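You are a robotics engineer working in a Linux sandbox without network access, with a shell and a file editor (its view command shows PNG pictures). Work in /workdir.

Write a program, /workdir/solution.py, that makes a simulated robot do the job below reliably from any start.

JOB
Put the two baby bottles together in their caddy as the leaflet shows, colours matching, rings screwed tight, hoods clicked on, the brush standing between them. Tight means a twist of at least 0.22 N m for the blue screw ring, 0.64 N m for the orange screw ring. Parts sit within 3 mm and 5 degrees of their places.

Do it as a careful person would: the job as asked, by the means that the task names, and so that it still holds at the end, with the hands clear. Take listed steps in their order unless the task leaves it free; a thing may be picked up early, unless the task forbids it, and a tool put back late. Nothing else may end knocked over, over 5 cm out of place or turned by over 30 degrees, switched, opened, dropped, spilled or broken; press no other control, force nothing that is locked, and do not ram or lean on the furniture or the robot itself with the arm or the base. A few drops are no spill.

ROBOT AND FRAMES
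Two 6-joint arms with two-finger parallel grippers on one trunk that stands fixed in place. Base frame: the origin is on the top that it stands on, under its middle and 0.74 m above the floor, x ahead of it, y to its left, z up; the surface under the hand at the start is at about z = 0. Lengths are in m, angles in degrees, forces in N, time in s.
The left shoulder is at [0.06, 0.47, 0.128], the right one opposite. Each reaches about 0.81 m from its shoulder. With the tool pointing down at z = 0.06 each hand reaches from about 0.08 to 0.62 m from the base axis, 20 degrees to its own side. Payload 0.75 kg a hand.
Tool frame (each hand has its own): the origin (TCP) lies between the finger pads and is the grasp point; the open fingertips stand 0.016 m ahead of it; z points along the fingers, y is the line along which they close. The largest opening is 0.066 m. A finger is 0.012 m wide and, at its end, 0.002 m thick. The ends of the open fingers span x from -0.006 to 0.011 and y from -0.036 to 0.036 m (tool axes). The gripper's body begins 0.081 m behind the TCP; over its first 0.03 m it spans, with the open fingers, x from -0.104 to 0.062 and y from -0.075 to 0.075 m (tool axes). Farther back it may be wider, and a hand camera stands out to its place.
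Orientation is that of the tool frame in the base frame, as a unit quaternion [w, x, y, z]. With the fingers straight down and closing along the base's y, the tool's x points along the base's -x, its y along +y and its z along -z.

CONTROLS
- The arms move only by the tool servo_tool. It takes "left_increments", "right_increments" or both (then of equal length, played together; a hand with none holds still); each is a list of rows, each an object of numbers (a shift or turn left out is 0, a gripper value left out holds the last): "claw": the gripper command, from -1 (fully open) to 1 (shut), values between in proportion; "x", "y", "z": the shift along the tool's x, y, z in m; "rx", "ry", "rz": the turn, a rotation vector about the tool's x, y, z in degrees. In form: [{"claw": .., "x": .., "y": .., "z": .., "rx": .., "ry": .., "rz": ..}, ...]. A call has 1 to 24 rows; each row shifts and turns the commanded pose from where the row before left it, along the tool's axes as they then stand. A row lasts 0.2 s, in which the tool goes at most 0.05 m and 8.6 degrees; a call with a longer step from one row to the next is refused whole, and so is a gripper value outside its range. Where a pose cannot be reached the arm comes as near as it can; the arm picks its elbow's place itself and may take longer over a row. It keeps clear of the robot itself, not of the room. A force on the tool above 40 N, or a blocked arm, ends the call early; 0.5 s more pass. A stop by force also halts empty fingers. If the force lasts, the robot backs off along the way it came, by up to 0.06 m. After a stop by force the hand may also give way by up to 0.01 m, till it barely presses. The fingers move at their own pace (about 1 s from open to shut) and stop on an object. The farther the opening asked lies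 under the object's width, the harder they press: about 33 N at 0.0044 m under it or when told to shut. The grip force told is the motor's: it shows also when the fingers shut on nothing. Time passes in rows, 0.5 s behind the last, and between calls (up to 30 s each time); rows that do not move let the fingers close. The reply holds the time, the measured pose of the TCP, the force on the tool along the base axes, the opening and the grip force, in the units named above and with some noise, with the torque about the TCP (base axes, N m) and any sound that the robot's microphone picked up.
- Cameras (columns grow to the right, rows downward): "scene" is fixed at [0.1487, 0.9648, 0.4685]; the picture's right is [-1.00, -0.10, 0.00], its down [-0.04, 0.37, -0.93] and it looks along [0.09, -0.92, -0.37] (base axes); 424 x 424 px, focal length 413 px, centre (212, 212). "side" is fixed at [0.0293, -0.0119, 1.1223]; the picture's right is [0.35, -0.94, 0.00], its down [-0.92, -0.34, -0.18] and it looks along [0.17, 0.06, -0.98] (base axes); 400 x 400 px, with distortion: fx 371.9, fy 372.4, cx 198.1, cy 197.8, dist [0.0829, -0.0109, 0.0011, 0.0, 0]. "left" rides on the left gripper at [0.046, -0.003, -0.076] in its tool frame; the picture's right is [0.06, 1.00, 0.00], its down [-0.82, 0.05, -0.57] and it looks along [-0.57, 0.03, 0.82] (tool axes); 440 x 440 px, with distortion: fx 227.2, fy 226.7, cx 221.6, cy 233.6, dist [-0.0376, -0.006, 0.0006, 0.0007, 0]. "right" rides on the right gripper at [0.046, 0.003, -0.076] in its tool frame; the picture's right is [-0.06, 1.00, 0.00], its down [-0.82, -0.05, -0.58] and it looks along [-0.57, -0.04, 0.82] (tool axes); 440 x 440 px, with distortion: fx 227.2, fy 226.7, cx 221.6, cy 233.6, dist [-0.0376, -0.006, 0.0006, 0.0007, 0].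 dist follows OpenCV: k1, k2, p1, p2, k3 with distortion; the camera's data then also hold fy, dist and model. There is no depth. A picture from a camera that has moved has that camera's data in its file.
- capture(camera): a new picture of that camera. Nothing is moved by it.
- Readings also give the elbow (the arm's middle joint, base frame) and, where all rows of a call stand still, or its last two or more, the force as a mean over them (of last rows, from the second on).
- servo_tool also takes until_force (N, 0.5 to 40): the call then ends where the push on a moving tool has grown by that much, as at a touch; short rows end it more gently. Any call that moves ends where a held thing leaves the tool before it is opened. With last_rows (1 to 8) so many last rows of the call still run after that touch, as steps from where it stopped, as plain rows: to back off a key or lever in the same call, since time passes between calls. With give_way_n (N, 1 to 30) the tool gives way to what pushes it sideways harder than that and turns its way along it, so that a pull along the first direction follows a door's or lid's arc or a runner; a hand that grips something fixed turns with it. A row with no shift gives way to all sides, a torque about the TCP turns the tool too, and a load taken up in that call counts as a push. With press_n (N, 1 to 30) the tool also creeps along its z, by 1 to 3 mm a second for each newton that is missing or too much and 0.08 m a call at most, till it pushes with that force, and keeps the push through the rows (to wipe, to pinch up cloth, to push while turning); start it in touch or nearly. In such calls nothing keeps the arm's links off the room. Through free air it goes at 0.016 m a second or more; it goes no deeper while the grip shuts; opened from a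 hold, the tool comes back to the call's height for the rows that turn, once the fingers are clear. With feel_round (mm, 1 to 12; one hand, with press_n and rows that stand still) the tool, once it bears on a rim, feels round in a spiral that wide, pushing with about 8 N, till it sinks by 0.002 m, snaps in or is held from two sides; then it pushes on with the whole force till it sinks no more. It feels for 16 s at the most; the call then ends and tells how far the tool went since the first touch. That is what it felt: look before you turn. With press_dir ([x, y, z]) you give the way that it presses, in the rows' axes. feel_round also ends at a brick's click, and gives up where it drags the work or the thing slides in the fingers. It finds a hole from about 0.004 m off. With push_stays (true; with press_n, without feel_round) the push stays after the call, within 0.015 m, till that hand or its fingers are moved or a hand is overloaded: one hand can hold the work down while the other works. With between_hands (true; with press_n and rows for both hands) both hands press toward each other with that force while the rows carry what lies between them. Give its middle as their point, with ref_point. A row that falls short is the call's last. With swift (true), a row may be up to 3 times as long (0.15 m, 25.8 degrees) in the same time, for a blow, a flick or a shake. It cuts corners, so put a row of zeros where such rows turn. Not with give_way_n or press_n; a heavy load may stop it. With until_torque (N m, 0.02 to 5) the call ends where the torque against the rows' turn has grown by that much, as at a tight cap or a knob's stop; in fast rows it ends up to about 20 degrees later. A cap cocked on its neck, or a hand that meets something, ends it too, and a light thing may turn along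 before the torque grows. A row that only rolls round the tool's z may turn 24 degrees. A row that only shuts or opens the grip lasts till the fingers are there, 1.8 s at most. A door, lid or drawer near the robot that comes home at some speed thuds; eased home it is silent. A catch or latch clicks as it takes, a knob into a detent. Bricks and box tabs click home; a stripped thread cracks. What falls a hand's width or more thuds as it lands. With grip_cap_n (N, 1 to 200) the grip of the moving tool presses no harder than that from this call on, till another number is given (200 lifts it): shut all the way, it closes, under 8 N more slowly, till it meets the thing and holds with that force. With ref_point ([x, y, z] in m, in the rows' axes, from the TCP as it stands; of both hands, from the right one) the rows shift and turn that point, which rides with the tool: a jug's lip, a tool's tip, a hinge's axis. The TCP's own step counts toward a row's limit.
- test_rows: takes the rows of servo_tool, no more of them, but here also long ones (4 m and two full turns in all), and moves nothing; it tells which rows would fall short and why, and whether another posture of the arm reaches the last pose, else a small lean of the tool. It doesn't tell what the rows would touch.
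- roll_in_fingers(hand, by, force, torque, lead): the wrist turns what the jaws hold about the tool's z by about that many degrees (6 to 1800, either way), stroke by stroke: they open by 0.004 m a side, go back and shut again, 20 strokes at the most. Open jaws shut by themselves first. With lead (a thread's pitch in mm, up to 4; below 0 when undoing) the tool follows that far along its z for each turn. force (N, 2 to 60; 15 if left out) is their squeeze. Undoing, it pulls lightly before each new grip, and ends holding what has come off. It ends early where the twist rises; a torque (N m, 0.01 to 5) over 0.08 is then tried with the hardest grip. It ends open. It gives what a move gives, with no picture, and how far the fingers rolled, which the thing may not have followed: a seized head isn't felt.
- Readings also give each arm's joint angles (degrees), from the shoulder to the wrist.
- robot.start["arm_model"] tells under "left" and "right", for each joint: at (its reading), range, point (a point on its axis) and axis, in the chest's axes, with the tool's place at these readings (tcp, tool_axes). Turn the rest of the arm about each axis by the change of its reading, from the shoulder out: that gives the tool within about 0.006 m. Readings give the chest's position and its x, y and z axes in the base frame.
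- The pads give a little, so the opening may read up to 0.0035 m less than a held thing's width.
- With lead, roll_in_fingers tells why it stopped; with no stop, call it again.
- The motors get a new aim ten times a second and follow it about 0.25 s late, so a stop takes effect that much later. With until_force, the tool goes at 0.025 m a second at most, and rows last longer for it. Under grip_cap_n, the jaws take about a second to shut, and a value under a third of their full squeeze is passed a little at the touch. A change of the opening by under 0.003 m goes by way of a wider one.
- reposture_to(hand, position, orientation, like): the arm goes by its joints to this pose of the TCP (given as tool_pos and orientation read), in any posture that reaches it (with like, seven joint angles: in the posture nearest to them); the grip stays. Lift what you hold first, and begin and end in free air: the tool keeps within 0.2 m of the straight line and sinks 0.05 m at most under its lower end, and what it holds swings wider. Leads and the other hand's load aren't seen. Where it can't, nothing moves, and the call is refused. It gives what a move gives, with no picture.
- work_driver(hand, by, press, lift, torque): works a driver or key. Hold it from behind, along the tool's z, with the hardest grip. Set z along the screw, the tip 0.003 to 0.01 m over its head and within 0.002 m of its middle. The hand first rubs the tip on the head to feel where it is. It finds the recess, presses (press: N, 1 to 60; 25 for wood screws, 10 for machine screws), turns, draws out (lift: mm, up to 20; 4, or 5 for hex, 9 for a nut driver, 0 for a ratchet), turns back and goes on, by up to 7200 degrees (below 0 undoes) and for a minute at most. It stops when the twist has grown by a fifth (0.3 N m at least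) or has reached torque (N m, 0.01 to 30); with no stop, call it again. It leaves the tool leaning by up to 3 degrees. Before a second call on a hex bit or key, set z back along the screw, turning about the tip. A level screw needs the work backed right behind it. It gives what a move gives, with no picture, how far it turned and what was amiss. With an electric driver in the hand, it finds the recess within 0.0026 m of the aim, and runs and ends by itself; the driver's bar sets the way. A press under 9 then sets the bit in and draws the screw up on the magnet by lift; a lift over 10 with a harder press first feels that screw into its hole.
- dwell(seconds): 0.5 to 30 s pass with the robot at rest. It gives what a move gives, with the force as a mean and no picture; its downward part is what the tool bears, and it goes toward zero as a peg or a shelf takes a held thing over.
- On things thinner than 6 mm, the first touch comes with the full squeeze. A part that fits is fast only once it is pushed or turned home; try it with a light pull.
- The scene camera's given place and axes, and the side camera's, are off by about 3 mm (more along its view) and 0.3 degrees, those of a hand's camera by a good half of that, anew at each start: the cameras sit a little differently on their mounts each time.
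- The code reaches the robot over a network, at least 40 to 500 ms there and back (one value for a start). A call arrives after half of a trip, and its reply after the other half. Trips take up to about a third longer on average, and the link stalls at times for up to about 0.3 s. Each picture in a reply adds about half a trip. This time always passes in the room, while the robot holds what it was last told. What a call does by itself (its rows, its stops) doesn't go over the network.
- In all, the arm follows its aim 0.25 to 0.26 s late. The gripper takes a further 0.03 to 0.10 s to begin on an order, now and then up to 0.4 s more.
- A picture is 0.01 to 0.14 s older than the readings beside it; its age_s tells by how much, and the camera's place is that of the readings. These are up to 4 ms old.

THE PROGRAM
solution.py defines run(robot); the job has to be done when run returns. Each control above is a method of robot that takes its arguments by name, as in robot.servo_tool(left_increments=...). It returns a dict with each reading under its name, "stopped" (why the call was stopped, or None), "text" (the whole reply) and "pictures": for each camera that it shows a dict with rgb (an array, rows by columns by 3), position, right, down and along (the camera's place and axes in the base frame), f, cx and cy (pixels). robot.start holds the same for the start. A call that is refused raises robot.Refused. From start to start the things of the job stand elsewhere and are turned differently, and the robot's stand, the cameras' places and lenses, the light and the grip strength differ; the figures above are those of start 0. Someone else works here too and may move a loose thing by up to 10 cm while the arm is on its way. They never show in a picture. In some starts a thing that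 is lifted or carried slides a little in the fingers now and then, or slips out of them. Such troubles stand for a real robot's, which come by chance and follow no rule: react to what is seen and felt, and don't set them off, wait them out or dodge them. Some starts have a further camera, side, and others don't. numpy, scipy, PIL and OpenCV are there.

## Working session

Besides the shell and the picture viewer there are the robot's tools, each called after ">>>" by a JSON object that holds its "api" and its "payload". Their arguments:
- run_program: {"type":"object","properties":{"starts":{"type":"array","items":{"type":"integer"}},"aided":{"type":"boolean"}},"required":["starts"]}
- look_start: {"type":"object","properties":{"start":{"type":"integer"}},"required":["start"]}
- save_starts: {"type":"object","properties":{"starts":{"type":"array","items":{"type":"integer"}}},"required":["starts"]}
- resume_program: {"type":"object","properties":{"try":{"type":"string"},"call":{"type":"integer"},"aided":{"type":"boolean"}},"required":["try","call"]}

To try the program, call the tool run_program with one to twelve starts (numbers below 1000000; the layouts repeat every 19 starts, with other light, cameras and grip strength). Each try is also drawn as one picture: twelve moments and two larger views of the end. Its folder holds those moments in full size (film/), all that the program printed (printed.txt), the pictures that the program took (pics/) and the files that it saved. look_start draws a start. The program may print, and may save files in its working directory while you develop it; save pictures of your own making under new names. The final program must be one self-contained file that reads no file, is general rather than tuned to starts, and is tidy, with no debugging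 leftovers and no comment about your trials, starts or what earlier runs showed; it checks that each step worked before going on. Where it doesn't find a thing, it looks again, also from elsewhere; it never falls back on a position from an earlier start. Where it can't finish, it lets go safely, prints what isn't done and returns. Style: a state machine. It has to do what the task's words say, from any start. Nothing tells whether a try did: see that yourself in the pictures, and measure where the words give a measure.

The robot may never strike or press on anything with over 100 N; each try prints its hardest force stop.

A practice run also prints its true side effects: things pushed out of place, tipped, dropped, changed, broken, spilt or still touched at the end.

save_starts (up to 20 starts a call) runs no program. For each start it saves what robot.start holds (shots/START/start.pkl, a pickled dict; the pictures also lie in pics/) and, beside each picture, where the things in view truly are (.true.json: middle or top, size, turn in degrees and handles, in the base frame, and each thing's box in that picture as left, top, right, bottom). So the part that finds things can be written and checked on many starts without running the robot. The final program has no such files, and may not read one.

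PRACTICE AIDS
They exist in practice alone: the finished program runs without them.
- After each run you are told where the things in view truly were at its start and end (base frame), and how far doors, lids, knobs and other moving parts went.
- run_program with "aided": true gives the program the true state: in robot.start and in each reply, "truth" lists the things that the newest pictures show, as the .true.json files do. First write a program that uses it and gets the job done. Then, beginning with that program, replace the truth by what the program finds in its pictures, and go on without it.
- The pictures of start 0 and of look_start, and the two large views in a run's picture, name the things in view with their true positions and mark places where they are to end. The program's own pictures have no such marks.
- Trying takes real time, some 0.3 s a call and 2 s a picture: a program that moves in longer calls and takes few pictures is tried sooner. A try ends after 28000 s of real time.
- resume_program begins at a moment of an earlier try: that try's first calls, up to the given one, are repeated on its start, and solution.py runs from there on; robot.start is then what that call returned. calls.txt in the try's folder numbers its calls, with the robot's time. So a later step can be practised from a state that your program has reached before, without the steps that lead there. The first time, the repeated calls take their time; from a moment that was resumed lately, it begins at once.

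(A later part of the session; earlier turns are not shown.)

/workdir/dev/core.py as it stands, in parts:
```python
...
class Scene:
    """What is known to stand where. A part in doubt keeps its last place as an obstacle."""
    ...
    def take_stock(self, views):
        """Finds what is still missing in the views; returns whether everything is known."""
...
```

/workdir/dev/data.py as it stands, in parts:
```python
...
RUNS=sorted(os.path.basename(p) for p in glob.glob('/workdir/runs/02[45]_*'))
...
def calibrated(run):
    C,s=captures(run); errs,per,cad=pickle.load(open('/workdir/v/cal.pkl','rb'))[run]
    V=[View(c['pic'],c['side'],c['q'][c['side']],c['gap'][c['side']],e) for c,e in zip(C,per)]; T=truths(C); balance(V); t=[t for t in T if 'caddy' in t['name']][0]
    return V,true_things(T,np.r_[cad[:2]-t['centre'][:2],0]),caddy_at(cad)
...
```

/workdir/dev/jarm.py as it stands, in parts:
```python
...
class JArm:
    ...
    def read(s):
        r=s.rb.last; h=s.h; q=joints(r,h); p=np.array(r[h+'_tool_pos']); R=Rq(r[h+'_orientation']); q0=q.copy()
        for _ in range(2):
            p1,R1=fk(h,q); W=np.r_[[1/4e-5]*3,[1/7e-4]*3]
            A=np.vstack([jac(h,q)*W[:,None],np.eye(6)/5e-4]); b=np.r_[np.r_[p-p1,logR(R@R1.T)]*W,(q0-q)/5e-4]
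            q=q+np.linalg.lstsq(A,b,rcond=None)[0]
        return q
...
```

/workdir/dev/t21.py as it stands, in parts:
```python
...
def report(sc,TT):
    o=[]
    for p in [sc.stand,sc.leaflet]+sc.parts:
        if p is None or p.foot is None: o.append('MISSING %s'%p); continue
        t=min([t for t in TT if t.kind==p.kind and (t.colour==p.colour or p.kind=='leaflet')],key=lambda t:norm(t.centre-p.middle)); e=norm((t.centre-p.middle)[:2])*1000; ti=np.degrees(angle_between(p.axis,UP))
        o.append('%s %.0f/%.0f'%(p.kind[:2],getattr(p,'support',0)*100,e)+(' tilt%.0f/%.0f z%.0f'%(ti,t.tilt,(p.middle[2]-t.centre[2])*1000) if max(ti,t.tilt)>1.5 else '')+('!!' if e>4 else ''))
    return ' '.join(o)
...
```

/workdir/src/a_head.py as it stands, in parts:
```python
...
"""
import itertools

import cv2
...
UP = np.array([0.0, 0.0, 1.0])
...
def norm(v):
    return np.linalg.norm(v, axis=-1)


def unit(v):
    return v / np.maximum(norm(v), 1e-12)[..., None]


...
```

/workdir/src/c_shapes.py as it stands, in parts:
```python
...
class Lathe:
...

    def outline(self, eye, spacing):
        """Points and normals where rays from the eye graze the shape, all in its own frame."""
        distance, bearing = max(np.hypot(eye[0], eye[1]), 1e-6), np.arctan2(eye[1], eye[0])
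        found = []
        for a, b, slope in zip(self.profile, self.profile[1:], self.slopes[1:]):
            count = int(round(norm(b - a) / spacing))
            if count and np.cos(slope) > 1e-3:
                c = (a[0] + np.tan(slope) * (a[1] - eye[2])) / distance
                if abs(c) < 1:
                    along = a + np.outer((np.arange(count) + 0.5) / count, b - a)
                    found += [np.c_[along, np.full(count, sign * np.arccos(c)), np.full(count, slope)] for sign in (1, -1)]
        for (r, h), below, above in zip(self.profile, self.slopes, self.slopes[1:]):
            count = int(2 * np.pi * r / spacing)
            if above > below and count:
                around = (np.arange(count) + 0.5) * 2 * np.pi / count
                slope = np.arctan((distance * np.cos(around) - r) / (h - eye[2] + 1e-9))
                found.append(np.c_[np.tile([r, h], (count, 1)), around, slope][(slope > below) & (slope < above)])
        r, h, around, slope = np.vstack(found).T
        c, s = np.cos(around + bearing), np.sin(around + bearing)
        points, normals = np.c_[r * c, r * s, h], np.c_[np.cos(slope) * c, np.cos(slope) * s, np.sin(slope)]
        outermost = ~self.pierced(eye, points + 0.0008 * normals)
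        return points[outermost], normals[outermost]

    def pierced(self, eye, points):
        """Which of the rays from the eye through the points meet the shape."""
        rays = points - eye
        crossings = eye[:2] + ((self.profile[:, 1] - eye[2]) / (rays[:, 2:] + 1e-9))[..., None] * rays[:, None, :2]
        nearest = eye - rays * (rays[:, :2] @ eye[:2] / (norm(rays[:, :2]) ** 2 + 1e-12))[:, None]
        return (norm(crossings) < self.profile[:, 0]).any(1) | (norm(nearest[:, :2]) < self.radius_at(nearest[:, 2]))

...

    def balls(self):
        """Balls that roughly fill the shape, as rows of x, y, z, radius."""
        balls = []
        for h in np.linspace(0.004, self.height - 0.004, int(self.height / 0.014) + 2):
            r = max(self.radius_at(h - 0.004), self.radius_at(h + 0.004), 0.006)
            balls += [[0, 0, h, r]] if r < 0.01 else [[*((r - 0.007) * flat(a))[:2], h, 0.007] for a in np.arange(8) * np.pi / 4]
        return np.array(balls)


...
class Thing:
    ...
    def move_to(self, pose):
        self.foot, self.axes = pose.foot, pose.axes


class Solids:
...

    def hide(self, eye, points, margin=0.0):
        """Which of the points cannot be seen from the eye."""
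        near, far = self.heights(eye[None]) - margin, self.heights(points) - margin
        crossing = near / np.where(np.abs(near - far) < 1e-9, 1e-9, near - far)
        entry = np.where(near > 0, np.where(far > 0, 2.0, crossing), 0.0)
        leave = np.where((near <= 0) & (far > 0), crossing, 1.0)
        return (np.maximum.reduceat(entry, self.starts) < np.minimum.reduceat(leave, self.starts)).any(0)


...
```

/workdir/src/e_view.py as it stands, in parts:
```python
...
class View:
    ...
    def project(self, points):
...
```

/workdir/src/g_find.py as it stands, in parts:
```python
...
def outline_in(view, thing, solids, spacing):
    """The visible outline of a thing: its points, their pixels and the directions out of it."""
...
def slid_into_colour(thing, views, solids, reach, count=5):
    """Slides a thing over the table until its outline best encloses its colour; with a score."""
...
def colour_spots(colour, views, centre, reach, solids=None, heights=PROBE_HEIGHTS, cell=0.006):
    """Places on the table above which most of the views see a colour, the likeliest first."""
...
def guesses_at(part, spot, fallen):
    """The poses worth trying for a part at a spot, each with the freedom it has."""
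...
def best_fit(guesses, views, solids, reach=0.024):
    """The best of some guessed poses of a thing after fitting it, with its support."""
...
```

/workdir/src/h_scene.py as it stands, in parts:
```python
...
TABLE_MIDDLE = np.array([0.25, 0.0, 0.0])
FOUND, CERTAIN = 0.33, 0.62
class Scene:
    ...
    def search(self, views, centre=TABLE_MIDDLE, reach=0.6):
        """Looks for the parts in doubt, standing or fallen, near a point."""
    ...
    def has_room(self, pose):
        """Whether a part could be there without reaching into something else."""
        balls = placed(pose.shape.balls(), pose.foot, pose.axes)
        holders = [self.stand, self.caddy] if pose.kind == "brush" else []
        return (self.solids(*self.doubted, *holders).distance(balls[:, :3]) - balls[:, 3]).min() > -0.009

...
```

```bash
cd /workdir; cat src/e_view.py src/f_calib.py
```

```text
# -------------------------------------------------------------------------------------- vision

TABLE_SPOTS = np.array([[x, y, 0.0] for x in np.arange(0, 0.46, 0.015) for y in np.arange(-0.45, 0.46, 0.015)])
STAR = unit(np.array([v for v in itertools.product((-1, 0, 1), repeat=3) if any(v)], float))

# Against the table's grey: the hues of a colour (degrees), and the saturations where it begins and ends.
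COLOURS = {"blue": (105, 165, 0.11, 9), "green": (-172, -135, 0.14, 9), "purple": (30, 70, 0.25, 9),
           "orange": (-66, -5, 0.2, 9), "wood": (-78, -56, 0.3, 1.2), "cream": (-100, -56, 0.08, 0.47)}


def ramp(values, middle, width):
    return np.clip((values - middle) / width + 0.5, 0, 1)


def chroma(rgb):
    level = np.log(rgb + 8)
    return level[..., ::2] - level[..., 1:2]


def sample(image, pixels):
    """The image's values at an array of (column, row) positions."""
    listed = pixels.reshape(-1, 2).astype(np.float32)
    rows = np.resize(listed, (len(listed) // 1024 + 1, 1024, 2))
    values = cv2.remap(image, rows, None, cv2.INTER_LINEAR, borderMode=cv2.BORDER_CONSTANT)
    return values.reshape(-1, *image.shape[2:])[:len(listed)].reshape(pixels.shape[:-1] + image.shape[2:])


class View:
    """A picture of a hand camera, with the place that it was taken from."""

    def __init__(self, picture, side, joints, gap, errors):
        self.side, self.joints = side, joints
        self.rgb = picture["rgb"].astype(np.float32)
        self.focal = np.array([picture["f"], picture.get("fy", picture["f"])])
        self.centre = np.array([picture["cx"], picture["cy"]]) - 0.5
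        self.dist = np.array(picture.get("dist", np.zeros(5)), float)
        p, R = Chain(side).pose(joints)
        axes = Rotation.from_matrix(np.array([picture["right"], picture["down"], picture["along"]]).T).as_matrix()
        self.mount = R.T @ (picture["position"] - p), R.T @ axes
        self.place(errors)
        self.open = self.beside_fingers(gap)
        darkest = self.rgb.min(2)
        self.grey, self.colours = np.zeros(2), {}
        self.tints = self.rgb @ np.array([[0.1, 0.1, 0.1], [0.7, -0.7, 0], [0.4, 0.4, -0.8]], np.float32).T
        self.white = darkest / np.percentile(darkest[self.open > 0], 90)

    def place(self, errors):
        """Corrects the camera's place by the errors of its arm."""
        self.tool = p, R = Chain(self.side, errors[12:]).pose(self.joints + errors[:6])
        self.eye, self.axes = p + R @ (self.mount[0] + errors[9:12]), R @ turn(errors[6:9]) @ self.mount[1]

    def project(self, points):
        local = (points - self.eye) @ self.axes
        depth = np.maximum(local[..., 2], 1e-4)
        x, y = local[..., 0] / depth, local[..., 1] / depth
        k1, k2, p1, p2, k3 = self.dist
        r2 = np.minimum(x * x + y * y, 3.0)
        radial = 1 + r2 * (k1 + r2 * (k2 + r2 * k3))
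        return np.stack([x * radial + 2 * p1 * x * y + p2 * (r2 + 2 * x * x),
                         y * radial + 2 * p2 * x * y + p1 * (r2 + 2 * y * y)], -1) * self.focal + self.centre

    def rays(self, pixels):
        normalised = (pixels - self.centre) / self.focal
        straight = cv2.undistortPoints(normalised.reshape(-1, 1, 2), np.eye(3), self.dist).reshape(-1, 2)
        return unit(np.c_[straight, np.ones(len(straight))] @ self.axes.T)

    def beside_fingers(self, gap):
        """A mask of the picture that is one where no finger stands in the way."""
        mask = np.zeros(self.rgb.shape[:2], np.uint8)
        mask[3:-3, 3:-3] = 1
        for finger in np.split(placed(hand_balls(gap)[-2 * len(FINGER_BALLS):], *self.tool), 2):
            for a in range(0, len(finger) - 3, 2):
                balls = finger[a:a + 5]
                rims = self.project(balls[:, None, :3] + balls[:, None, 3:] * STAR).reshape(-1, 2)
                cv2.fillConvexPoly(mask, cv2.convexHull(np.clip(rims, -2000, 2000).astype(np.int32)), 0)
        return mask.astype(np.float32)

    def table_chroma(self):
        pixels = self.project(TABLE_SPOTS)
        return chroma(sample(self.rgb, pixels[sample(self.open, pixels) > 0.99]))

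    def colour(self, name):
        """How well each pixel matches a colour, from nought to one."""
        if name not in self.colours:
            first, last, weakest, strongest = COLOURS[name]
            red, blue = np.moveaxis(chroma(cv2.GaussianBlur(self.rgb, (0, 0), 0.6)) - self.grey, -1, 0)
            hue, saturation = np.arctan2(blue, red) / DEG, np.hypot(red, blue)
            match = ramp(hue, first, 8) * ramp(-hue, -last, 8) * ramp(saturation, weakest, 0.6 * weakest)
            match *= ramp(-saturation, -strongest, 0.1) * ramp(self.rgb.max(2), 30, 20)
            self.colours[name] = (match * self.open).astype(np.float32)
        return self.colours[name]

    def edge_lines(self, points, tangents, normals):
        """Where points of an edge lie in the picture, and the picture's directions across it."""
        pixels = self.project(points)
        along = unit(self.project(points + 1e-4 * tangents) - pixels)
        across = np.c_[-along[:, 1], along[:, 0]]
        outward = np.sum((self.project(points + 1e-4 * normals) - pixels) * across, 1)
        return pixels, across * np.sign(outward)[:, None]


WELL_OFFSET = {"blue": -0.068, "orange": 0.068}
CADDY_TOP = 0.03
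ERROR_SPREAD = np.r_[np.array([0.7, 0.4, 0.3, 2.5, 1.5, 2.5, 0.15, 0.15, 0.15]) * DEG, [0.0015] * 3,
                     0.0045, 0.003, 0.001, 0.3 * DEG, 0.3 * DEG]
READING_SPREAD = np.full(6, 0.06 * DEG)


def caddy_lines():
    """The edges on the caddy's top: points, normals out of its white face, and their bias in pixels."""
    points, normals = [], []
    circles = [(x, radius, out, 48) for x in WELL_OFFSET.values() for radius, out in ((0.0363, -1), (0.03185, 1))]
    for x, radius, out, count in circles + [(0.0, 0.0081, -1, 14)]:
        around = np.array([flat(2 * np.pi * i / count) for i in range(count)])
        points.append([x, 0, CADDY_TOP + (0.0004 if x else 0)] + radius * around)
        normals.append(out * around)
    round_ones = sum(map(len, points))
    for sign in (1, -1):
        points += [np.linspace([-0.105, sign * 0.0419, CADDY_TOP], [0.105, sign * 0.0419, CADDY_TOP], 36),
                   np.linspace([sign * 0.1098, -0.038, CADDY_TOP], [sign * 0.1098, 0.038, CADDY_TOP], 16)]
        normals += [np.tile([0.0, sign, 0], (36, 1)), np.tile([sign, 0.0, 0], (16, 1))]
    points = np.vstack(points)
    return points, np.vstack(normals), np.where(np.arange(len(points)) < round_ones, -0.2, 0.26)


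CADDY_POINTS, CADDY_NORMALS, CADDY_BIAS = caddy_lines()


def annulus(inner, outer, cell):
    reach = int(outer / cell) + 1
    radius = np.hypot(*np.mgrid[-reach:reach + 1, -reach:reach + 1]) * cell
    kernel = ((radius >= inner) & (radius <= outer)).astype(np.float32)
    return kernel / kernel.sum()


def well_rings(view, cell=0.003):
    """Where the blue and the orange ring of the caddy seem to lie, seen from above, or None."""
    grid = np.moveaxis(np.mgrid[-0.02:0.55:cell, -0.42:0.42:cell, CADDY_TOP:1:1][..., 0], 0, -1)
    pixels = view.project(grid)
    rgb = sample(view.rgb, pixels)
    known = sample(view.open, pixels) * (unit(view.eye - grid)[..., 2] > 0.5)
    if known.sum() < 2000:
        return None
    tint = (rgb[..., 0] - rgb[..., 2]) / (rgb[..., 0] + rgb[..., 2] + 30)
    tint -= np.median(tint[known > 0.5])
    peaks = []
    for sign in (-1, 1):
        strength = (np.clip(sign * tint - 0.05, 0, 0.25) * known).astype(np.float32)
        ring, inside, outside = (cv2.filter2D(strength, -1, annulus(a, b, cell)) for a, b in ((0.03, 0.038), (0, 0.024), (0.043, 0.048)))
        score = ring - 2 * inside - outside
        best = (score == cv2.dilate(score, np.ones((11, 11)))) & (score > 0.03)
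        peaks.append(list(zip(score[best], grid[best])))
    pairs = [(min(a, b), one, other) for a, one in peaks[0] for b, other in peaks[1] if abs(norm(one - other) - 0.136) < 0.014]
    return np.array(max(pairs, key=lambda pair: pair[0])[1:]) if pairs else None


def steepest(profiles, steps, reach):
    """Where each profile falls most steeply, near its middle by preference, and by how much."""
    falls, steps = profiles[:, :-4] - profiles[:, 4:], steps[2:-2]
    best = np.argmax(falls * np.exp(-0.5 * (steps / (1.3 * reach)) ** 2), 1)
    inner = np.clip(best, 1, len(steps) - 2)
    a, b, c = (falls[np.arange(len(falls)), inner + i] for i in (-1, 0, 1))
    shift = np.clip(0.5 * (a - c) / np.minimum(a - 2 * b + c, -1e-9), -1, 1)
    return steps[inner] + shift * (steps[1] - steps[0]), np.where(best == inner, b, 0)


def caddy_edges(view, caddy, reach, drift=0, solids=None):
    """The caddy's edges near where they are expected: which ones, their pixels and directions."""
    points = CADDY_POINTS @ caddy.axes.T + caddy.foot
    tangents = np.cross(UP, CADDY_NORMALS) @ caddy.axes.T
    pixels, across = view.edge_lines(points, tangents, CADDY_NORMALS @ caddy.axes.T)
    seen = np.ones(len(points), bool) if solids is None else ~solids.hide(view.eye, points + 0.001 * UP, 0.002)
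    if drift:
        shifted = pixels + np.mgrid[-drift:drift + 1, -drift:drift + 1].reshape(2, -1, 1).transpose(1, 2, 0)
        falls = np.clip(sample(view.white, shifted - across) - sample(view.white, shifted + across), -0.3, 0.3)
        pixels = shifted[np.argmax((falls * sample(view.open, shifted) * seen).sum(1))]
    steps = np.arange(-reach - 1, reach + 1.01, 0.5)
    offsets, falls = steepest(sample(view.white, pixels[:, None] + steps[:, None] * across[:, None]), steps, reach)
    pixels = pixels + (offsets - CADDY_BIAS)[:, None] * across
    found = seen & (falls > 0.15) & (sample(view.open, pixels) > 0.99)
    return found, pixels[found], across[found]


def caddy_at(place):
    return Thing("caddy", foot=np.array([place[0], place[1], 0.0]), axes=about_z(place[2]))


def slopes_of(function, x, steps):
    """A function's values and their derivatives."""
    values = function(x)
    return values, np.array([(function(x + step) - values) / step.sum() for step in np.diag(steps)]).T


class Calibration:
    """Fits the errors of both arms and the caddy's place to all pictures that show the caddy."""

    def __init__(self, views):
        self.views = views
        self.spread = np.r_[ERROR_SPREAD, ERROR_SPREAD, 1.0, 1.0, 10.0, np.tile(READING_SPREAD, len(views))]
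        self.x = np.zeros(len(self.spread))
        self.caddy, self.errors, self.support = None, None, {}

    def columns(self, i):
        first = 17 * SIDES.index(self.views[i].side)
        return np.r_[first:first + 17, 34:37, 37 + 6 * i:43 + 6 * i]

    def unknowns(self, i):
        """The arm's errors at one view, followed by the caddy's place."""
        x = self.x[self.columns(i)]
        return np.r_[x[:6] + x[20:], x[6:20]]

    def adjust(self, sightings, noise):
        """One robust least-squares step on sightings: points of the caddy, pixels, directions."""
        H, g = np.diag(self.spread ** -2), self.x / self.spread ** 2
        for i, (points, pixels, across) in sightings.items():
            def misses(x, view=self.views[i]):
                view.place(x[:17])
                caddy = caddy_at(x[17:])
                return np.sum((view.project(points @ caddy.axes.T + caddy.foot) - pixels) * across, 1)
            r, J = slopes_of(misses, self.unknowns(i), np.full(20, 1e-5))
            J, weight = np.c_[J, J[:, :6]], 1 / (noise ** 2 + r ** 2 / 2)
            H[np.ix_(self.columns(i), self.columns(i))] += J.T * weight @ J
            g[self.columns(i)] += J.T * weight @ r
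            self.support[i] = int((np.abs(r) < 2 * noise).sum())
        self.x -= np.linalg.solve(H, g)
        self.caddy = caddy_at(self.x[34:37])
        self.errors = dict(zip(SIDES, np.split(self.x[:34], 2)))
        for i, view in enumerate(self.views):
            view.place(self.unknowns(i)[:17])

    def solve(self):
        """Returns whether both arms saw the caddy often enough."""
        for view in self.views:
            view.place(np.zeros(17))
        rings = {i: pair for i, pair in enumerate(map(well_rings, self.views)) if pair is not None}
        if not rings:
            return False
        usual = max(rings.values(), key=lambda a: sum(norm(a - b).max() < 0.06 for b in rings.values()))
        self.x[34:37] = *usual.mean(0)[:2], np.arctan2(*(usual[1] - usual[0])[1::-1])
        centres = np.repeat([[x, 0, CADDY_TOP] for x in WELL_OFFSET.values()], 2, 0)
        sightings = {i: (centres, np.repeat(self.views[i].project(pair), 2, 0), np.tile(np.eye(2), (2, 1)))
                     for i, pair in rings.items() if norm(pair - usual).max() < 0.08}
        for noise in (20, 8, 3, 1.5):
            self.adjust(sightings, noise)
        for reach, drift, noise in ((2, 9, 1.0), (2, 4, 0.7), (2, 2, 0.5), (1.5, 0, 0.3), (1.5, 0, 0.25)):
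            edges = {i: caddy_edges(view, self.caddy, reach, drift) for i, view in enumerate(self.views)}
            self.support = {}
            for _ in range(2):
                self.adjust({i: (CADDY_POINTS[found], *rest) for i, (found, *rest) in edges.items() if found.sum() > 90}, noise)
        return all(sum(count > 100 for i, count in self.support.items() if self.views[i].side == side) >= 4 for side in SIDES)
```

```bash
cd /workdir; cat src/g_find.py src/h_scene.py; cat dev/data.py dev/t21.py dev/build.sh
```

```text
ON_TABLE = np.array([0.02, 0.02, 1e-5, 1e-4, 1e-4, 0.4])
LOOSELY = np.array([0.01, 0.01, 0.006, 0.05, 0.05, 0.05])
PROBE_HEIGHTS = (0.013, 0.03, 0.064, 0.092)


def outline_in(view, thing, solids, spacing):
    """The visible outline of a thing: its points, their pixels and the directions out of it."""
    scale = norm(thing.middle - view.eye) / view.focal[0]
    points, normals = thing.shape.outline((view.eye - thing.foot) @ thing.axes, spacing * scale)
    points, normals = points @ thing.axes.T + thing.foot, normals @ thing.axes.T
    if not len(points):
        return points, np.zeros((0, 2)), np.zeros((0, 2))
    pixels, across = view.edge_lines(points, unit(np.cross(points - view.eye, normals)), normals)
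    seen = (sample(view.open, pixels) > 0.99) & ~solids.hide(view.eye, points + 0.001 * normals)
    return points[seen], pixels[seen], across[seen]


def best_views(views, point, count):
    """The nearest views that have the point in the open."""
    showing = [view for view in views if sample(view.open, view.project(point + 0.02 * STAR)).mean() > 0.4]
    return sorted(showing, key=lambda view: norm(view.eye - point))[:count]


def slid_into_colour(thing, views, solids, reach, count=5):
    """Slides a thing over the table until its outline best encloses its colour; with a score."""
    shifts = np.mgrid[-count:count + 1, -count:count + 1, 0:1].reshape(3, -1).T * reach / count
    total, number = np.zeros(len(shifts)), np.zeros(len(shifts))
    for view in views:
        scale = norm(thing.middle - view.eye) / view.focal[0]
        points, _, across = outline_in(view, thing, solids, max(3.0, 0.005 / scale))
        if len(points):
            pixels, gap = view.project(points + shifts[:, None]), across * max(2.0, 0.7 * reach / count / scale)
            colour = view.colour(thing.colour)
            total += (sample(colour, pixels - gap) - sample(colour, pixels + gap)).sum(1)
            number += len(points)
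    scores = total / (number + 10)
    return thing.at(thing.foot + shifts[scores.argmax()]), scores.max()


def colour_edges(view, colour, pixels, across, reach):
    """For each pixel: the offset to the colour's edge, how clear it is, and how well its sides match."""
    steps = np.arange(-reach - 3, reach + 3.01, 0.5)
    spots = pixels[:, None] + steps[:, None] * across[:, None]
    along = across[:, None, ::-1] * [1, -1]
    tints = sum(sample(view.tints, spots + shift * along) for shift in (-1, 0, 1)) / 3
    match, steps = sample(view.colour(colour), spots), steps[6:-6]
    change = norm(tints[:, 8:-4] - tints[:, 4:-8]) * (sample(view.open, spots[:, 10:-2]) > 0.99)
    fitting = (0.1 + 0.9 * match[:, 2:-10]) * (1 - 0.7 * match[:, 12:])
    peaks = np.pad((change[:, 1:-1] >= change[:, :-2]) & (change[:, 1:-1] > change[:, 2:]), ((0, 0), (1, 1)))
    merit = peaks * fitting * np.minimum(change, 10 + 0.2 * change)
    best = np.clip(np.argmax(merit * np.exp(-0.5 * (steps / (1.2 * reach)) ** 2), 1), 1, len(steps) - 2)
    rows = np.arange(len(pixels))
    a, b, c = (change[rows, best + i] for i in (-1, 0, 1))
    offsets = steps[best] + 0.5 * np.clip(0.5 * (a - c) / np.minimum(a - 2 * b + c, -1e-6), -1, 1)
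    return offsets, np.clip(merit[rows, best] / 6 - 0.15, 0, 1), np.minimum(1.6 * fitting[rows, best], 1)


def fitted(thing, views, solids, spread, reaches=(4, 2.5, 2, 2), frame=np.eye(3)):
    """Fits a thing's outline to the edges in the views, shifting and turning it within the spread.

    Returns it with its support: the share of its visible outline that lies on an edge.
    """
    x, pivot, start, support = np.zeros(6), thing.middle, thing, 0.0
    for reach in reaches:
        H, g, hits, shown = np.diag(spread ** -2.0), x / spread ** 2, 0.0, 12
        for view in views:
            points, pixels, across = outline_in(view, thing, solids, 2.0)
            if len(points) < 5:
                continue
            offsets, clear, matching = colour_edges(view, thing.colour, pixels, across, reach)
            pull = np.array([np.sum((view.project(points + 1e-5 * e) - pixels) * across, 1) / 1e-5 for e in np.eye(3)]).T
            J = np.c_[pull @ frame, np.cross(points - thing.middle, pull) @ frame]
            weight = 0.3 * clear / ((reach / 4) ** 2 + offsets ** 2)
            H, g = H + J.T * weight @ J, g - J.T * weight @ offsets
            hits, shown = hits + np.sum(clear * matching * np.exp(-0.5 * (offsets / 0.7) ** 2)), shown + len(points)
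        x, support = x - np.linalg.solve(H, g), hits / shown
        swing = turn(frame @ x[3:])
        thing = start.at(pivot + frame @ x[:3] + swing @ (start.foot - pivot), swing @ start.axes)
    return thing, support


def colour_spots(colour, views, centre, reach, solids=None, heights=PROBE_HEIGHTS, cell=0.006):
    """Places on the table above which most of the views see a colour, the likeliest first."""
    low, high = np.maximum(centre[:2] - reach, [-0.1, -0.6]), np.minimum(centre[:2] + reach, [0.7, 0.6])
    spots = []
    for height in heights:
        grid = np.moveaxis(np.mgrid[low[0]:high[0]:cell, low[1]:high[1]:cell, height:1:1][..., 0], 0, -1)
        votes, voters = np.zeros(grid.shape[:2], np.float32), np.full(grid.shape[:2], 0.02 * len(views) ** 1.5, np.float32)
        for view in views:
            pixels, weight = view.project(grid), np.minimum(0.4 / norm(grid - view.eye), 1.3) ** 2
            votes += weight * sample(view.colour(colour), pixels)
            voters += weight * sample(view.open, pixels)
        share = cv2.GaussianBlur(votes / voters, (0, 0), 0.009 / cell) - cv2.GaussianBlur(votes / voters, (0, 0), 0.045 / cell)
        peaks = (share == cv2.dilate(share, np.ones((7, 7)))) & (share > 0.12)
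        spots += zip(share[peaks], grid[peaks])
    distinct = []
    for _, spot in sorted(spots, key=lambda s: -s[0]):
        if all(norm(spot[:2] - other[:2]) > 0.018 for other in distinct) and (solids is None or solids.distance(spot[None])[0] > 0):
            distinct.append(spot)
    return distinct


def resting(part, spot, axis):
    """The part at rest on the table with its middle above the spot."""
    foot = spot - axis * part.shape.height / 2
    return part.at(np.r_[foot[:2], part.shape.lowest(axis)], aligning(UP, axis))


def rest_axes(part, fallen):
    """The directions that a part's axis can have on the table."""
    if not fallen:
        return [UP]
    (r0, h0), (r1, h1) = part.shape.profile[list(part.shape.lying)]
    rise = np.arctan2(r1 - r0, h1 - h0)
    return [-UP] + [np.cos(rise) * flat(a) + np.sin(rise) * UP for a in np.arange(0, 360, 20) * DEG]


def guesses_at(part, spot, fallen):
    """The poses worth trying for a part at a spot, each with the freedom it has."""
    guesses = [(resting(part, spot, axis), ON_TABLE) for axis in rest_axes(part, fallen)]
    if part.kind == "tube" and not fallen:
        guesses.append((part.at(np.r_[spot[:2], 0.011]), LOOSELY))
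    if part.kind == "brush" and not fallen:
        guesses = [(part.at(np.r_[spot[:2], 0.006]), ON_TABLE)]
    return guesses


def best_fit(guesses, views, solids, reach=0.024):
    """The best of some guessed poses of a thing after fitting it, with its support."""
    views = best_views(views, guesses[0][0].middle, 8)
    rough = [(*slid_into_colour(thing, views[:5], solids, reach), spread) for thing, spread in guesses]
    best = None, 0.0
    for thing, score, spread in sorted(rough, key=lambda r: -r[1])[:3]:
        if score > 0.12:
            thing, _ = slid_into_colour(thing, views, solids, reach / 6, 3)
            best = max(best, fitted(thing, views, solids, spread), key=lambda fit: fit[1])
    return best


PART_COLOURS = {"bottle": ("blue", "orange"), "tube": ("green", "green"), "teat": ("cream", "cream"),
                "ring": ("blue", "orange"), "hood": ("blue", "orange"), "brush": ("purple",)}
PRINTS = {"blue": np.array([0.045, -0.073, 0.044]), "orange": np.array([0.156, -0.073, 0.044])}
PRINT_FACING = np.array([0, -np.sin(60 * DEG), np.cos(60 * DEG)])
TABLE_MIDDLE = np.array([0.25, 0.0, 0.0])
FOUND, CERTAIN = 0.33, 0.62


class Scene:
    """What is known to stand where. A part in doubt keeps its last place as an obstacle."""

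    def __init__(self, caddy):
        self.caddy, self.stand, self.leaflet = caddy, None, None
        self.parts = [Thing(kind, colour) for kind, colours in PART_COLOURS.items() for colour in colours]
        self.loose, self.doubted = list(self.parts), list(self.parts)
        self.seated = []

    def things(self, *without):
        known = [self.caddy, self.stand, self.leaflet, *self.loose, *self.seated]
        return [t for t in known if t is not None and t.foot is not None and t not in without]

    def solids(self, *without):
        return Solids(FIXTURES + self.things(*without))

    def find_stand(self, views):
        stand, solids = Thing("stand", "wood"), self.solids(self.stand)
        fits = [best_fit([(stand.at(spot * [1, 1, 0], about_z(a)), ON_TABLE) for a in np.arange(0, 180, 12) * DEG], views, solids, 0.03)
                for spot in colour_spots("wood", views, TABLE_MIDDLE, 0.6, solids, (0.04,))[:4]]
        stand, support = max(fits, key=lambda fit: fit[1], default=(None, 0))
        self.stand = stand if support > FOUND else self.stand

    def find_leaflet(self, views):
        """Places the leaflet by the two large discs that are printed on it."""
        solids, discs = self.solids(self.leaflet), []
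        spread = np.array([0.02, 0.02, 0.003, 0.02, 0.02, 0.3])
        for colour, place in PRINTS.items():
            fits = [best_fit([(Thing("print", colour, spot, aligning(UP, about_z(a) @ PRINT_FACING)), spread)
                              for a in np.arange(-120, -59, 15) * DEG], views, solids)
                    for spot in colour_spots(colour, views, TABLE_MIDDLE + [0.4, 0, 0], 0.35, solids, (place[2],))[:4]]
            discs.append([fit for fit in fits if fit[1] > 0.2])
        spacing = norm(PRINTS["orange"] - PRINTS["blue"])
        pairs = [(a + b, one.foot, other.foot) for one, a in discs[0] for other, b in discs[1]
                 if abs(norm(one.foot - other.foot) - spacing) < 0.006]
        if pairs:
            _, blue, orange = max(pairs, key=lambda pair: pair[0])
            axes = about_z(np.arctan2(*(orange - blue)[1::-1]))
            self.leaflet = Thing("leaflet", foot=(blue - axes @ PRINTS["blue"]) * [1, 1, 0], axes=axes)

    def freedom(self, part):
        """A part that rests on the table can only slide and spin."""
        if part.kind == "brush" and part.axis[2] > 0.9:
            return np.array([0.02, 0.02, 0.0005, 0.03, 0.03, 0.03])
        return ON_TABLE if abs(part.foot[2] - part.shape.lowest(part.axis)) < 1e-4 else LOOSELY

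    def confirm(self, part, views):
        """Fits a part again where it was; returns whether it is still there."""
        pose, support = best_fit([(part, self.freedom(part))], views, self.solids(part), 0.012)
        if support > FOUND + 0.1:
            part.move_to(pose)
        self.doubted = [p for p in self.doubted if p is not part] + [part] * (support <= FOUND + 0.1)
        return part not in self.doubted

    def search(self, views, centre=TABLE_MIDDLE, reach=0.6):
        """Looks for the parts in doubt, standing or fallen, near a point."""
        for colour in dict.fromkeys(part.colour for part in self.doubted):
            wanted = [part for part in self.doubted if part.colour == colour]
            kinds = {part.kind: part for part in wanted}
            fits = []
            for spot in colour_spots(colour, views, centre, reach, self.solids(*wanted, self.stand if colour == "purple" else None))[:9]:
                if self.solids(*wanted).distance(spot[None])[0] < -0.003 or any(
                        support > CERTAIN and norm(pose.middle[:2] - spot[:2]) < 0.035 for pose, support in fits):
                    continue
                for fallen in (False, True):
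                    tried = [best_fit(guesses_at(part, spot, fallen), views, self.solids(*wanted)) for part in kinds.values()]
                    fits += [fit for fit in tried if fit[1] > FOUND]
                    if max(support for _, support in tried) > CERTAIN:
                        break
                if sum(support > CERTAIN for _, support in fits) >= len(wanted) + 2:
                    break
            for pose, support in sorted(fits, key=lambda fit: -fit[1]):
                takers = [part for part in self.doubted if (part.kind, part.colour) == (pose.kind, pose.colour)]
                if takers and self.has_room(pose):
                    taker = min(takers, key=lambda part: 1.0 if part.foot is None else norm(part.middle - pose.middle))
                    taker.move_to(pose)
                    taker.support = support
                    self.doubted.remove(taker)

    def has_room(self, pose):
        """Whether a part could be there without reaching into something else."""
        balls = placed(pose.shape.balls(), pose.foot, pose.axes)
        holders = [self.stand, self.caddy] if pose.kind == "brush" else []
        return (self.solids(*self.doubted, *holders).distance(balls[:, :3]) - balls[:, 3]).min() > -0.009

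    def take_stock(self, views):
        """Finds what is still missing in the views; returns whether everything is known."""
        if self.stand is None:
            self.find_stand(views)
        if self.leaflet is None:
            self.find_leaflet(views)
        self.search(views)
        for part in self.loose:
            if part not in self.doubted:
                part.move_to(fitted(part, best_views(views, part.middle, 8), self.solids(part), self.freedom(part), (2, 2))[0])
        return not self.doubted and self.stand is not None and self.leaflet is not None
from core import *
import pickle,glob,os,time
np.set_printoptions(suppress=True,linewidth=220,precision=2)
RUNS=sorted(os.path.basename(p) for p in glob.glob('/workdir/runs/02[45]_*'))
class Fake:
    def __init__(s,start): s.start=start
def captures(run):
    log=pickle.load(open(f'/workdir/runs/{run}/log.pkl','rb')); k=Link(Fake(log[0][2])); out=[]; T={}
    for i,(n,a,r,_) in enumerate(log):
        if 'left_tool_pos' in r: k.state=r
        if n=='capture' and a['camera'] in SIDES:
            out.append(dict(i=i,side=a['camera'],pic=r['pictures'][a['camera']],q={s:k.arms[s].joints_read() for s in SIDES},gap={s:k.arms[s].gap for s in SIDES},truth=r.get('truth',[])))
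    return out,log[0][2]
def truths(caps):
    T={}
    for c in caps:
        for t in c['truth']: T[(t['name'],tuple(t['centre']))]=t
    return list(T.values())
def views_of(C,err=None):
    return [View(c['pic'],c['side'],c['q'][c['side']],c['gap'][c['side']],np.zeros(17) if err is None else err[c['side']]) for c in C]
KIND={'feeding':'bottle','tube':'tube','bottle teat':'teat','brush':'brush','ring':'ring','hood':'hood','caddy':'caddy','stand':'stand','leaflet':'leaflet'}
def true_things(T,shift=np.zeros(3)):
    out=[]
    for t in T:
        k=[v for a,v in KIND.items() if a in t['name']]
        if not k: continue
        k=k[0]; col={'tube':'green','teat':'cream','brush':'purple','stand':'wood'}.get(k,t['name'].split()[0]); c=np.array(t['centre'])+shift
        th=Thing(k,col,c-UP*SHAPES[k].height/2,about_z(t['yaw']*DEG)); th.tilt=t['tilt']; th.centre=c
        if k=='brush': th.foot=c-UP*.076
        if t['tilt']>170: th.axes=about_y(np.pi); th.foot=c+UP*SHAPES[k].height/2
        out.append(th)
    return out
def calibrated(run):
    C,s=captures(run); errs,per,cad=pickle.load(open('/workdir/v/cal.pkl','rb'))[run]
    V=[View(c['pic'],c['side'],c['q'][c['side']],c['gap'][c['side']],e) for c,e in zip(C,per)]; T=truths(C); balance(V); t=[t for t in T if 'caddy' in t['name']][0]
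    return V,true_things(T,np.r_[cad[:2]-t['centre'][:2],0]),caddy_at(cad)
def balance(V):
    for sd in SIDES:
        if any(v.side==sd for v in V):
            g=np.median(np.vstack([v.table_chroma() for v in V if v.side==sd]),0)
            for v in V:
                if v.side==sd: v.grey=g
PAL={'blue':(0,0,255),'green':(0,255,0),'purple':(255,0,255),'orange':(255,60,0),'wood':(110,80,0),'cream':(255,255,120)}
def classes(v): return np.clip(sum(v.colour(k)[...,None]*c for k,c in PAL.items())+v.rgb.mean(2,keepdims=True)*.2,0,255).astype(np.uint8)
from data import *
import sys
def report(sc,TT):
    o=[]
    for p in [sc.stand,sc.leaflet]+sc.parts:
        if p is None or p.foot is None: o.append('MISSING %s'%p); continue
        t=min([t for t in TT if t.kind==p.kind and (t.colour==p.colour or p.kind=='leaflet')],key=lambda t:norm(t.centre-p.middle)); e=norm((t.centre-p.middle)[:2])*1000; ti=np.degrees(angle_between(p.axis,UP))
        o.append('%s %.0f/%.0f'%(p.kind[:2],getattr(p,'support',0)*100,e)+(' tilt%.0f/%.0f z%.0f'%(ti,t.tilt,(p.middle[2]-t.centre[2])*1000) if max(ti,t.tilt)>1.5 else '')+('!!' if e>4 else ''))
    return ' '.join(o)
if __name__=='__main__':
  for run in RUNS[int(sys.argv[1])::2]:
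    V,TT,cad=calibrated(run); t0=time.time(); sc=Scene(cad); ok=sc.take_stock(V); print(run[4:],ok,'%.0fs'%(time.time()-t0),report(sc,TT))
#!/bin/sh
cat /workdir/src/[a-z]_*.py > /workdir/dev/core.py
```

```bash
cd /workdir/dev; export OMP_NUM_THREADS=1 OPENBLAS_NUM_THREADS=1; sh build.sh; cat > t22.py <<'E'
from data import *
import cProfile,pstats,sys
from t21 import report
V,TT,cad=calibrated(RUNS[int(sys.argv[1])]); sc=Scene(cad)
pr=cProfile.Profile(); pr.enable(); sc.take_stock(V); pr.disable(); print(report(sc,TT))
pstats.Stats(pr).sort_stats('cumtime').print_stats(28)
E
python t22.py 3 | cut -c1-170 | sed 's#/workdir/dev/##'
```

```text
st 0/13!! le 0/3 bo 65/1 bo 71/1 tu 69/2 MISSING green tube te 66/0 te 55/1 ri 75/1 ri 81/1 ho 78/2 ho 75/2 br 68/1
         9922775 function calls in 56.172 seconds

   Ordered by: cumulative time
   List reduced from 223 to 28 due to restriction <28>

   ncalls  tottime  percall  cumtime  percall filename:lineno(function)
        1    0.000    0.000   56.172   56.172 core.py:1074(take_stock)
      104    0.015    0.000   48.758    0.469 core.py:969(best_fit)
        1    0.006    0.006   44.817   44.817 core.py:1043(search)
     9355    1.341    0.000   35.558    0.004 core.py:847(outline_in)
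      161    0.912    0.006   25.722    0.160 core.py:899(fitted)
      975    0.706    0.001   23.723    0.024 core.py:865(slid_into_colour)
     8765    5.635    0.001   18.927    0.002 core.py:340(outline)
    45985    7.017    0.000    8.341    0.000 core.py:641(project)
        1    0.001    0.001    6.316    6.316 core.py:1012(find_leaflet)
        8    0.240    0.030    5.751    0.719 core.py:923(colour_spots)
    39736    0.695    0.000    5.629    0.000 core.py:609(sample)
     9355    0.539    0.000    5.602    0.001 core.py:682(edge_lines)
     3635    1.270    0.000    5.233    0.001 core.py:881(colour_edges)
     9355    2.409    0.000    4.601    0.000 core.py:470(hide)
        1    0.001    0.001    3.785    3.785 core.py:1005(find_stand)
     8826    0.805    0.000    3.718    0.000 core.py:671(colour)
   111464    0.436    0.000    3.453    0.000 core.py:23(norm)
   165780    2.917    0.000    2.917    0.000 {method 'reduce' of 'numpy.ufunc' objects}
    39736    2.600    0.000    2.600    0.000 {remap}
     8765    1.093    0.000    2.578    0.000 core.py:363(pierced)
     3662    0.108    0.000    1.701    0.000 {built-in method builtins.sum}
    14540    0.294    0.000    1.593    0.000 core.py:886(<genexpr>)
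```

```bash
cd /workdir; export OMP_NUM_THREADS=1 OPENBLAS_NUM_THREADS=1; python - <<'E'
import re
def sub(f,a,b,n=1):
    s=open(f).read(); assert a in s,(f,a); open(f,'w').write(s.replace(a,b) if n==0 else s.replace(a,b,n))
sub('src/a_head.py','''    return np.linalg.norm(v, axis=-1)
''','''    return np.sqrt(np.square(v).sum(-1))


def cross(a, b):
    a, b = np.asarray(a), np.asarray(b)
    return a[..., [1, 2, 0]] * b[..., [2, 0, 1]] - a[..., [2, 0, 1]] * b[..., [1, 2, 0]]
''')
import glob
for f in glob.glob('src/*.py'):
    s=open(f).read(); open(f,'w').write(s.replace('np.cross(','cross('))
s=open('src/c_shapes.py').read()
a=s.index('    def outline(self, eye, spacing):\n        """Points and normals'); b=s.index('    def pierced')
s=s[:a]+'''    @functools.lru_cache(None)
    def marks(self, spacing):
        """Points spread along the flanks (radius, height, slope) and around the rims."""
        flanks, rims = [], []
        for a, b, slope in zip(self.profile, self.profile[1:], self.slopes[1:]):
            count = int(round(norm(b - a) / spacing)) * (np.cos(slope) > 1e-3)
            flanks += [(*(a + (b - a) * (i + 0.5) / count), slope) for i in range(count)]
        for (r, h), below, above in zip(self.profile, self.slopes, self.slopes[1:]):
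            count = int(2 * np.pi * r / spacing) * (above > below)
            rims += [(r, h, (i + 0.5) * 2 * np.pi / count, below, above) for i in range(count)]
        return np.reshape(flanks, (-1, 3)).T, np.reshape(rims, (-1, 5)).T

    def outline(self, eye, spacing):
        """Points and normals where rays from the eye graze the shape, all in its own frame."""
        distance, bearing = max(np.hypot(eye[0], eye[1]), 1e-6), np.arctan2(eye[1], eye[0])
        (r, h, slope), rims = self.marks(1.25 ** round(np.log(spacing) / np.log(1.25)))
        c = (r + np.tan(slope) * (h - eye[2])) / distance
        flank = np.array([r, h, np.arccos(np.clip(c, -1, 1)), slope])[:, np.abs(c) < 1]
        r, h, around, below, above = rims
        slope = np.arctan((distance * np.cos(around) - r) / (h - eye[2] + 1e-9))
        rim = np.array([r, h, around, slope])[:, (slope > below) & (slope < above)]
        r, h, around, slope = np.hstack([flank, flank * [[1], [1], [-1], [1]], rim])
        c, s = np.cos(around + bearing), np.sin(around + bearing)
        points, normals = np.array([r * c, r * s, h]).T, np.array([np.cos(slope) * c, np.cos(slope) * s, np.sin(slope)]).T
        outermost = ~self.pierced(eye, points + 0.0008 * normals)
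        return points[outermost], normals[outermost]

'''+s[b:]
s=s.replace('''    def balls(self):
        """Balls that roughly''','''    @functools.cached_property
    def balls(self):
        """Balls that roughly''')
s=s.replace('''    def hide(self, eye, points, margin=0.0):
        """Which of the points cannot be seen from the eye."""
''','''    def hide(self, eye, points, margin=0.0):
        """Which of the points cannot be seen from the eye."""
''')
open('src/c_shapes.py','w').write(s)
sub('src/a_head.py','import itertools\n','import functools\nimport itertools\n')
sub('src/e_view.py','''        across = np.c_[-along[:, 1], along[:, 0]]
''','''        across = along[:, ::-1] * [-1, 1]
''')
sub('src/e_view.py','''        pixels = self.project(points)
        along = unit(self.project(points + 1e-4 * tangents) - pixels)
''','''        pixels, onward, outside = self.project(np.array([points, points + 1e-4 * tangents, points + 1e-4 * normals]))
        along = unit(onward - pixels)
''')
sub('src/e_view.py','''        outward = np.sum((self.project(points + 1e-4 * normals) - pixels) * across, 1)
        return pixels, across * np.sign(outward)[:, None]
''','''        return pixels, across * np.sign(np.sum((outside - pixels) * across, 1))[:, None]
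''')
sub('src/e_view.py','''    rows = np.resize(listed, (len(listed) // 1024 + 1, 1024, 2))
''','''    rows = listed[None] if 0 < len(listed) < 30000 else np.resize(listed, (len(listed) // 1024 + 1, 1024, 2))
''')
sub('src/g_find.py','''        points, _, across = outline_in(view, thing, solids, max(3.0, 0.005 / scale))
        if len(points):
            pixels, gap = view.project(points + shifts[:, None]), across * max(2.0, 0.7 * reach / count / scale)
''','''        points, pixels, across = outline_in(view, thing, solids, max(3.0, 0.005 / scale))
        if len(points):
            moves = view.project(points + 0.01 * np.eye(3)[:2, None]) - pixels
            pixels, gap = pixels + np.tensordot(shifts[:, :2] / 0.01, moves, 1), across * max(2.0, 0.7 * reach / count / scale)
''')
sub('src/g_find.py','''            pull = np.array([np.sum((view.project(points + 1e-5 * e) - pixels) * across, 1) / 1e-5 for e in np.eye(3)]).T
            J = np.c_[pull @ frame, cross(points - thing.middle, pull) @ frame]
''','''            pull = np.sum((view.project(points + 1e-5 * np.eye(3)[:, None]) - pixels) * across, -1).T / 1e-5
            J = np.hstack([pull @ frame, cross(points - thing.middle, pull) @ frame])
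''')
sub('src/g_find.py','''    return [-UP] + [''','''    return [-UP] * (part.kind != "brush") + [''')
sub('src/g_find.py','''            thing, _ = slid_into_colour(thing, views, solids, reach / 6, 3)
''','''            for finer in (reach, reach / 6)[thing.shape.radius < 0.05:]:
                thing, _ = slid_into_colour(thing, views, solids, finer, 4)
''')
s=open('src/h_scene.py').read()
a=s.index('    def search('); b=s.index('    def has_room')
s=s[:a]+'''    def search(self, views, centre=TABLE_MIDDLE, reach=0.6):
        """Looks near a point for the parts in doubt, first for standing ones, then for fallen ones."""
        for colour in dict.fromkeys(part.colour for part in self.doubted):
            holder = self.stand if colour == "purple" else None
            spots, fits = colour_spots(colour, views, centre, reach, self.solids(*self.doubted, holder))[:9], []
            for fallen, spot in itertools.product((False, True), spots):
                wanted = {part.kind: part for part in self.doubted if part.colour == colour}
                if wanted and self.solids(*self.doubted, holder).distance(spot[None])[0] > 0:
                    solids = self.solids(*self.doubted)
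                    fits += [best_fit(guesses_at(part, spot, fallen), views, solids) for part in wanted.values()]
                    self.accept(fits, CERTAIN)
            self.accept(fits, FOUND)

    def accept(self, fits, enough):
        """Gives the well supported poses to the parts in doubt that were nearest to them."""
        for pose, support in sorted(fits, key=lambda fit: -fit[1]):
            takers = [part for part in self.doubted if support > enough and (part.kind, part.colour) == (pose.kind, pose.colour)]
            if takers and self.has_room(pose):
                taker = min(takers, key=lambda part: 1.0 if part.foot is None else norm(part.middle - pose.middle))
                taker.move_to(pose)
                taker.support = support
                self.doubted.remove(taker)

'''+s[b:]
s=s.replace('pose.shape.balls()','pose.shape.balls')
open('src/h_scene.py','w').write(s)
E
cd dev; sh build.sh; (python t21.py 0 > /tmp/a0 2>&1 & python t21.py 1 > /tmp/a1 2>&1; wait); cat /tmp/a0 /tmp/a1
```

```text
Traceback (most recent call last):
  File "/workdir/dev/t21.py", line 12, in <module>
    V,TT,cad=calibrated(run); t0=time.time(); sc=Scene(cad); ok=sc.take_stock(V); print(run[4:],ok,'%.0fs'%(time.time()-t0),report(sc,TT))
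                                                                ~~~~~~~~~~~~~^^^
  File "/workdir/dev/core.py", line 1089, in take_stock
    self.find_leaflet(views)
    ~~~~~~~~~~~~~~~~~^^^^^^^
  File "/workdir/dev/core.py", line 1029, in find_leaflet
    fits = [best_fit([(Thing("print", colour, spot, aligning(UP, about_z(a) @ PRINT_FACING)), spread)
            ~~~~~~~~^^^^^^^^^^^^^^^^^^^^^^^^^^^^^^^^^^^^^^^^^^^^^^^^^^^^^^^^^^^^^^^^^^^^^^^^^^^^^^^^^
  File "/workdir/dev/core.py", line 987, in best_fit
    for finer in (reach, reach / 6)[thing.shape.radius < 0.05:]:
                 ~~~~~~~~~~~~~~~~~~^^^^^^^^^^^^^^^^^^^^^^^^^^^^
TypeError: slice indices must be integers or None or have an __index__ method
Traceback (most recent call last):
  File "/workdir/dev/t21.py", line 12, in <module>
    V,TT,cad=calibrated(run); t0=time.time(); sc=Scene(cad); ok=sc.take_stock(V); print(run[4:],ok,'%.0fs'%(time.time()-t0),report(sc,TT))
                                                                ~~~~~~~~~~~~~^^^
  File "/workdir/dev/core.py", line 1089, in take_stock
    self.find_leaflet(views)
    ~~~~~~~~~~~~~~~~~^^^^^^^
  File "/workdir/dev/core.py", line 1029, in find_leaflet
    fits = [best_fit([(Thing("print", colour, spot, aligning(UP, about_z(a) @ PRINT_FACING)), spread)
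            ~~~~~~~~^^^^^^^^^^^^^^^^^^^^^^^^^^^^^^^^^^^^^^^^^^^^^^^^^^^^^^^^^^^^^^^^^^^^^^^^^^^^^^^^^
  File "/workdir/dev/core.py", line 987, in best_fit
    for finer in (reach, reach / 6)[thing.shape.radius < 0.05:]:
                 ~~~~~~~~~~~~~~~~~~^^^^^^^^^^^^^^^^^^^^^^^^^^^^
TypeError: slice indices must be integers or None or have an __index__ method
```

```bash
cd /workdir; export OMP_NUM_THREADS=1 OPENBLAS_NUM_THREADS=1; cat > dev/ed.py <<'E'
def sub(f,a,b,n=1):
    f='/workdir/src/'+f; s=open(f).read(); assert a in s,(f,a); open(f,'w').write(s.replace(a,b) if n==0 else s.replace(a,b,n))
def between(f,a,b,new):
    f='/workdir/src/'+f; s=open(f).read(); i=s.index(a); j=s.index(b,i+1) if b else len(s); open(f,'w').write(s[:i]+new+s[j:])
E
cd dev; python - <<'E'
from ed import *
sub('g_find.py','''            for finer in (reach, reach / 6)[thing.shape.radius < 0.05:]:
''','''            for finer in (reach, reach, reach / 6) if thing.kind == "stand" else (reach / 6,):
''')
E
sh build.sh; (python t21.py 0 > /tmp/a0 2>&1 & python t21.py 1 > /tmp/a1 2>&1; wait); cat /tmp/a0 /tmp/a1
```

```text
start6 True 22s st 0/0 le 0/1 bo 53/1 bo 77/0 tu 73/1 tilt2/2 z1 tu 73/1 tilt180/180 z-0 te 84/1 te 80/2 ri 75/1 ri 82/1 ho 70/2 ho 70/1 br 54/1
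start38 True 16s st 0/1 le 0/0 bo 58/1 bo 77/0 tu 73/0 tu 71/0 te 85/1 te 84/1 ri 76/1 ri 77/1 ho 83/1 ho 85/1 br 70/0
start40 True 17s st 0/1 le 0/2 bo 58/1 bo 72/1 tu 75/1 tu 77/1 te 84/1 te 83/2 ri 74/1 ri 80/1 ho 83/1 ho 73/2 br 61/1
start46 True 15s st 0/1 le 0/2 bo 61/2 bo 74/2 tu 83/2 tu 74/1 te 84/3 te 78/3 ri 83/2 ri 87/1 ho 90/3 ho 91/1 br 80/1
start50 True 16s st 0/1 le 0/2 bo 61/1 bo 67/2 tu 77/2 tu 74/1 tilt74/75 z-0 te 82/2 te 75/3 ri 81/2 ri 78/2 ho 82/3 ho 80/2 br 72/1
start54 True 10s st 0/0 le 0/1 bo 66/0 bo 78/0 tu 83/0 tu 74/0 tilt3/3 z1 te 78/0 te 80/0 ri 83/1 ri 85/0 ho 85/1 ho 86/0 br 73/1
start7 True 20s st 0/1 le 0/0 bo 59/1 bo 77/0 tu 80/0 tu 65/0 tilt74/74 z-0 te 75/1 te 70/0 ri 79/1 ri 84/1 ho 69/1 ho 79/0 br 59/0
start39 True 18s st 0/1 le 0/3 bo 65/1 bo 71/1 tu 68/2 tu 73/2 tilt6/7 z1 te 66/0 te 56/1 ri 75/1 ri 82/1 ho 78/2 ho 75/2 br 67/1
start41 True 18s st 0/1 le 0/1 bo 68/1 bo 76/1 tu 80/0 tu 71/0 te 73/1 te 51/1 ri 76/1 ri 83/1 ho 81/1 ho 83/1 br 71/1
start48 True 15s st 0/1 le 0/2 bo 52/1 bo 80/1 tu 74/1 tu 72/2 te 70/0 te 77/1 ri 75/1 ri 82/2 ho 79/1 ho 78/2 br 63/1
start52 True 16s st 0/1 le 0/0 bo 57/0 bo 79/1 tu 82/0 tu 80/1 tilt2/2 z1 te 88/0 te 86/1 ri 78/1 ri 85/0 ho 86/0 ho 85/1 br 68/0
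start56 True 11s st 0/1 le 0/2 bo 70/1 bo 75/2 tu 82/1 tu 80/1 te 87/0 te 64/2 ri 76/1 ri 79/1 ho 83/0 ho 78/2 br 57/1
```

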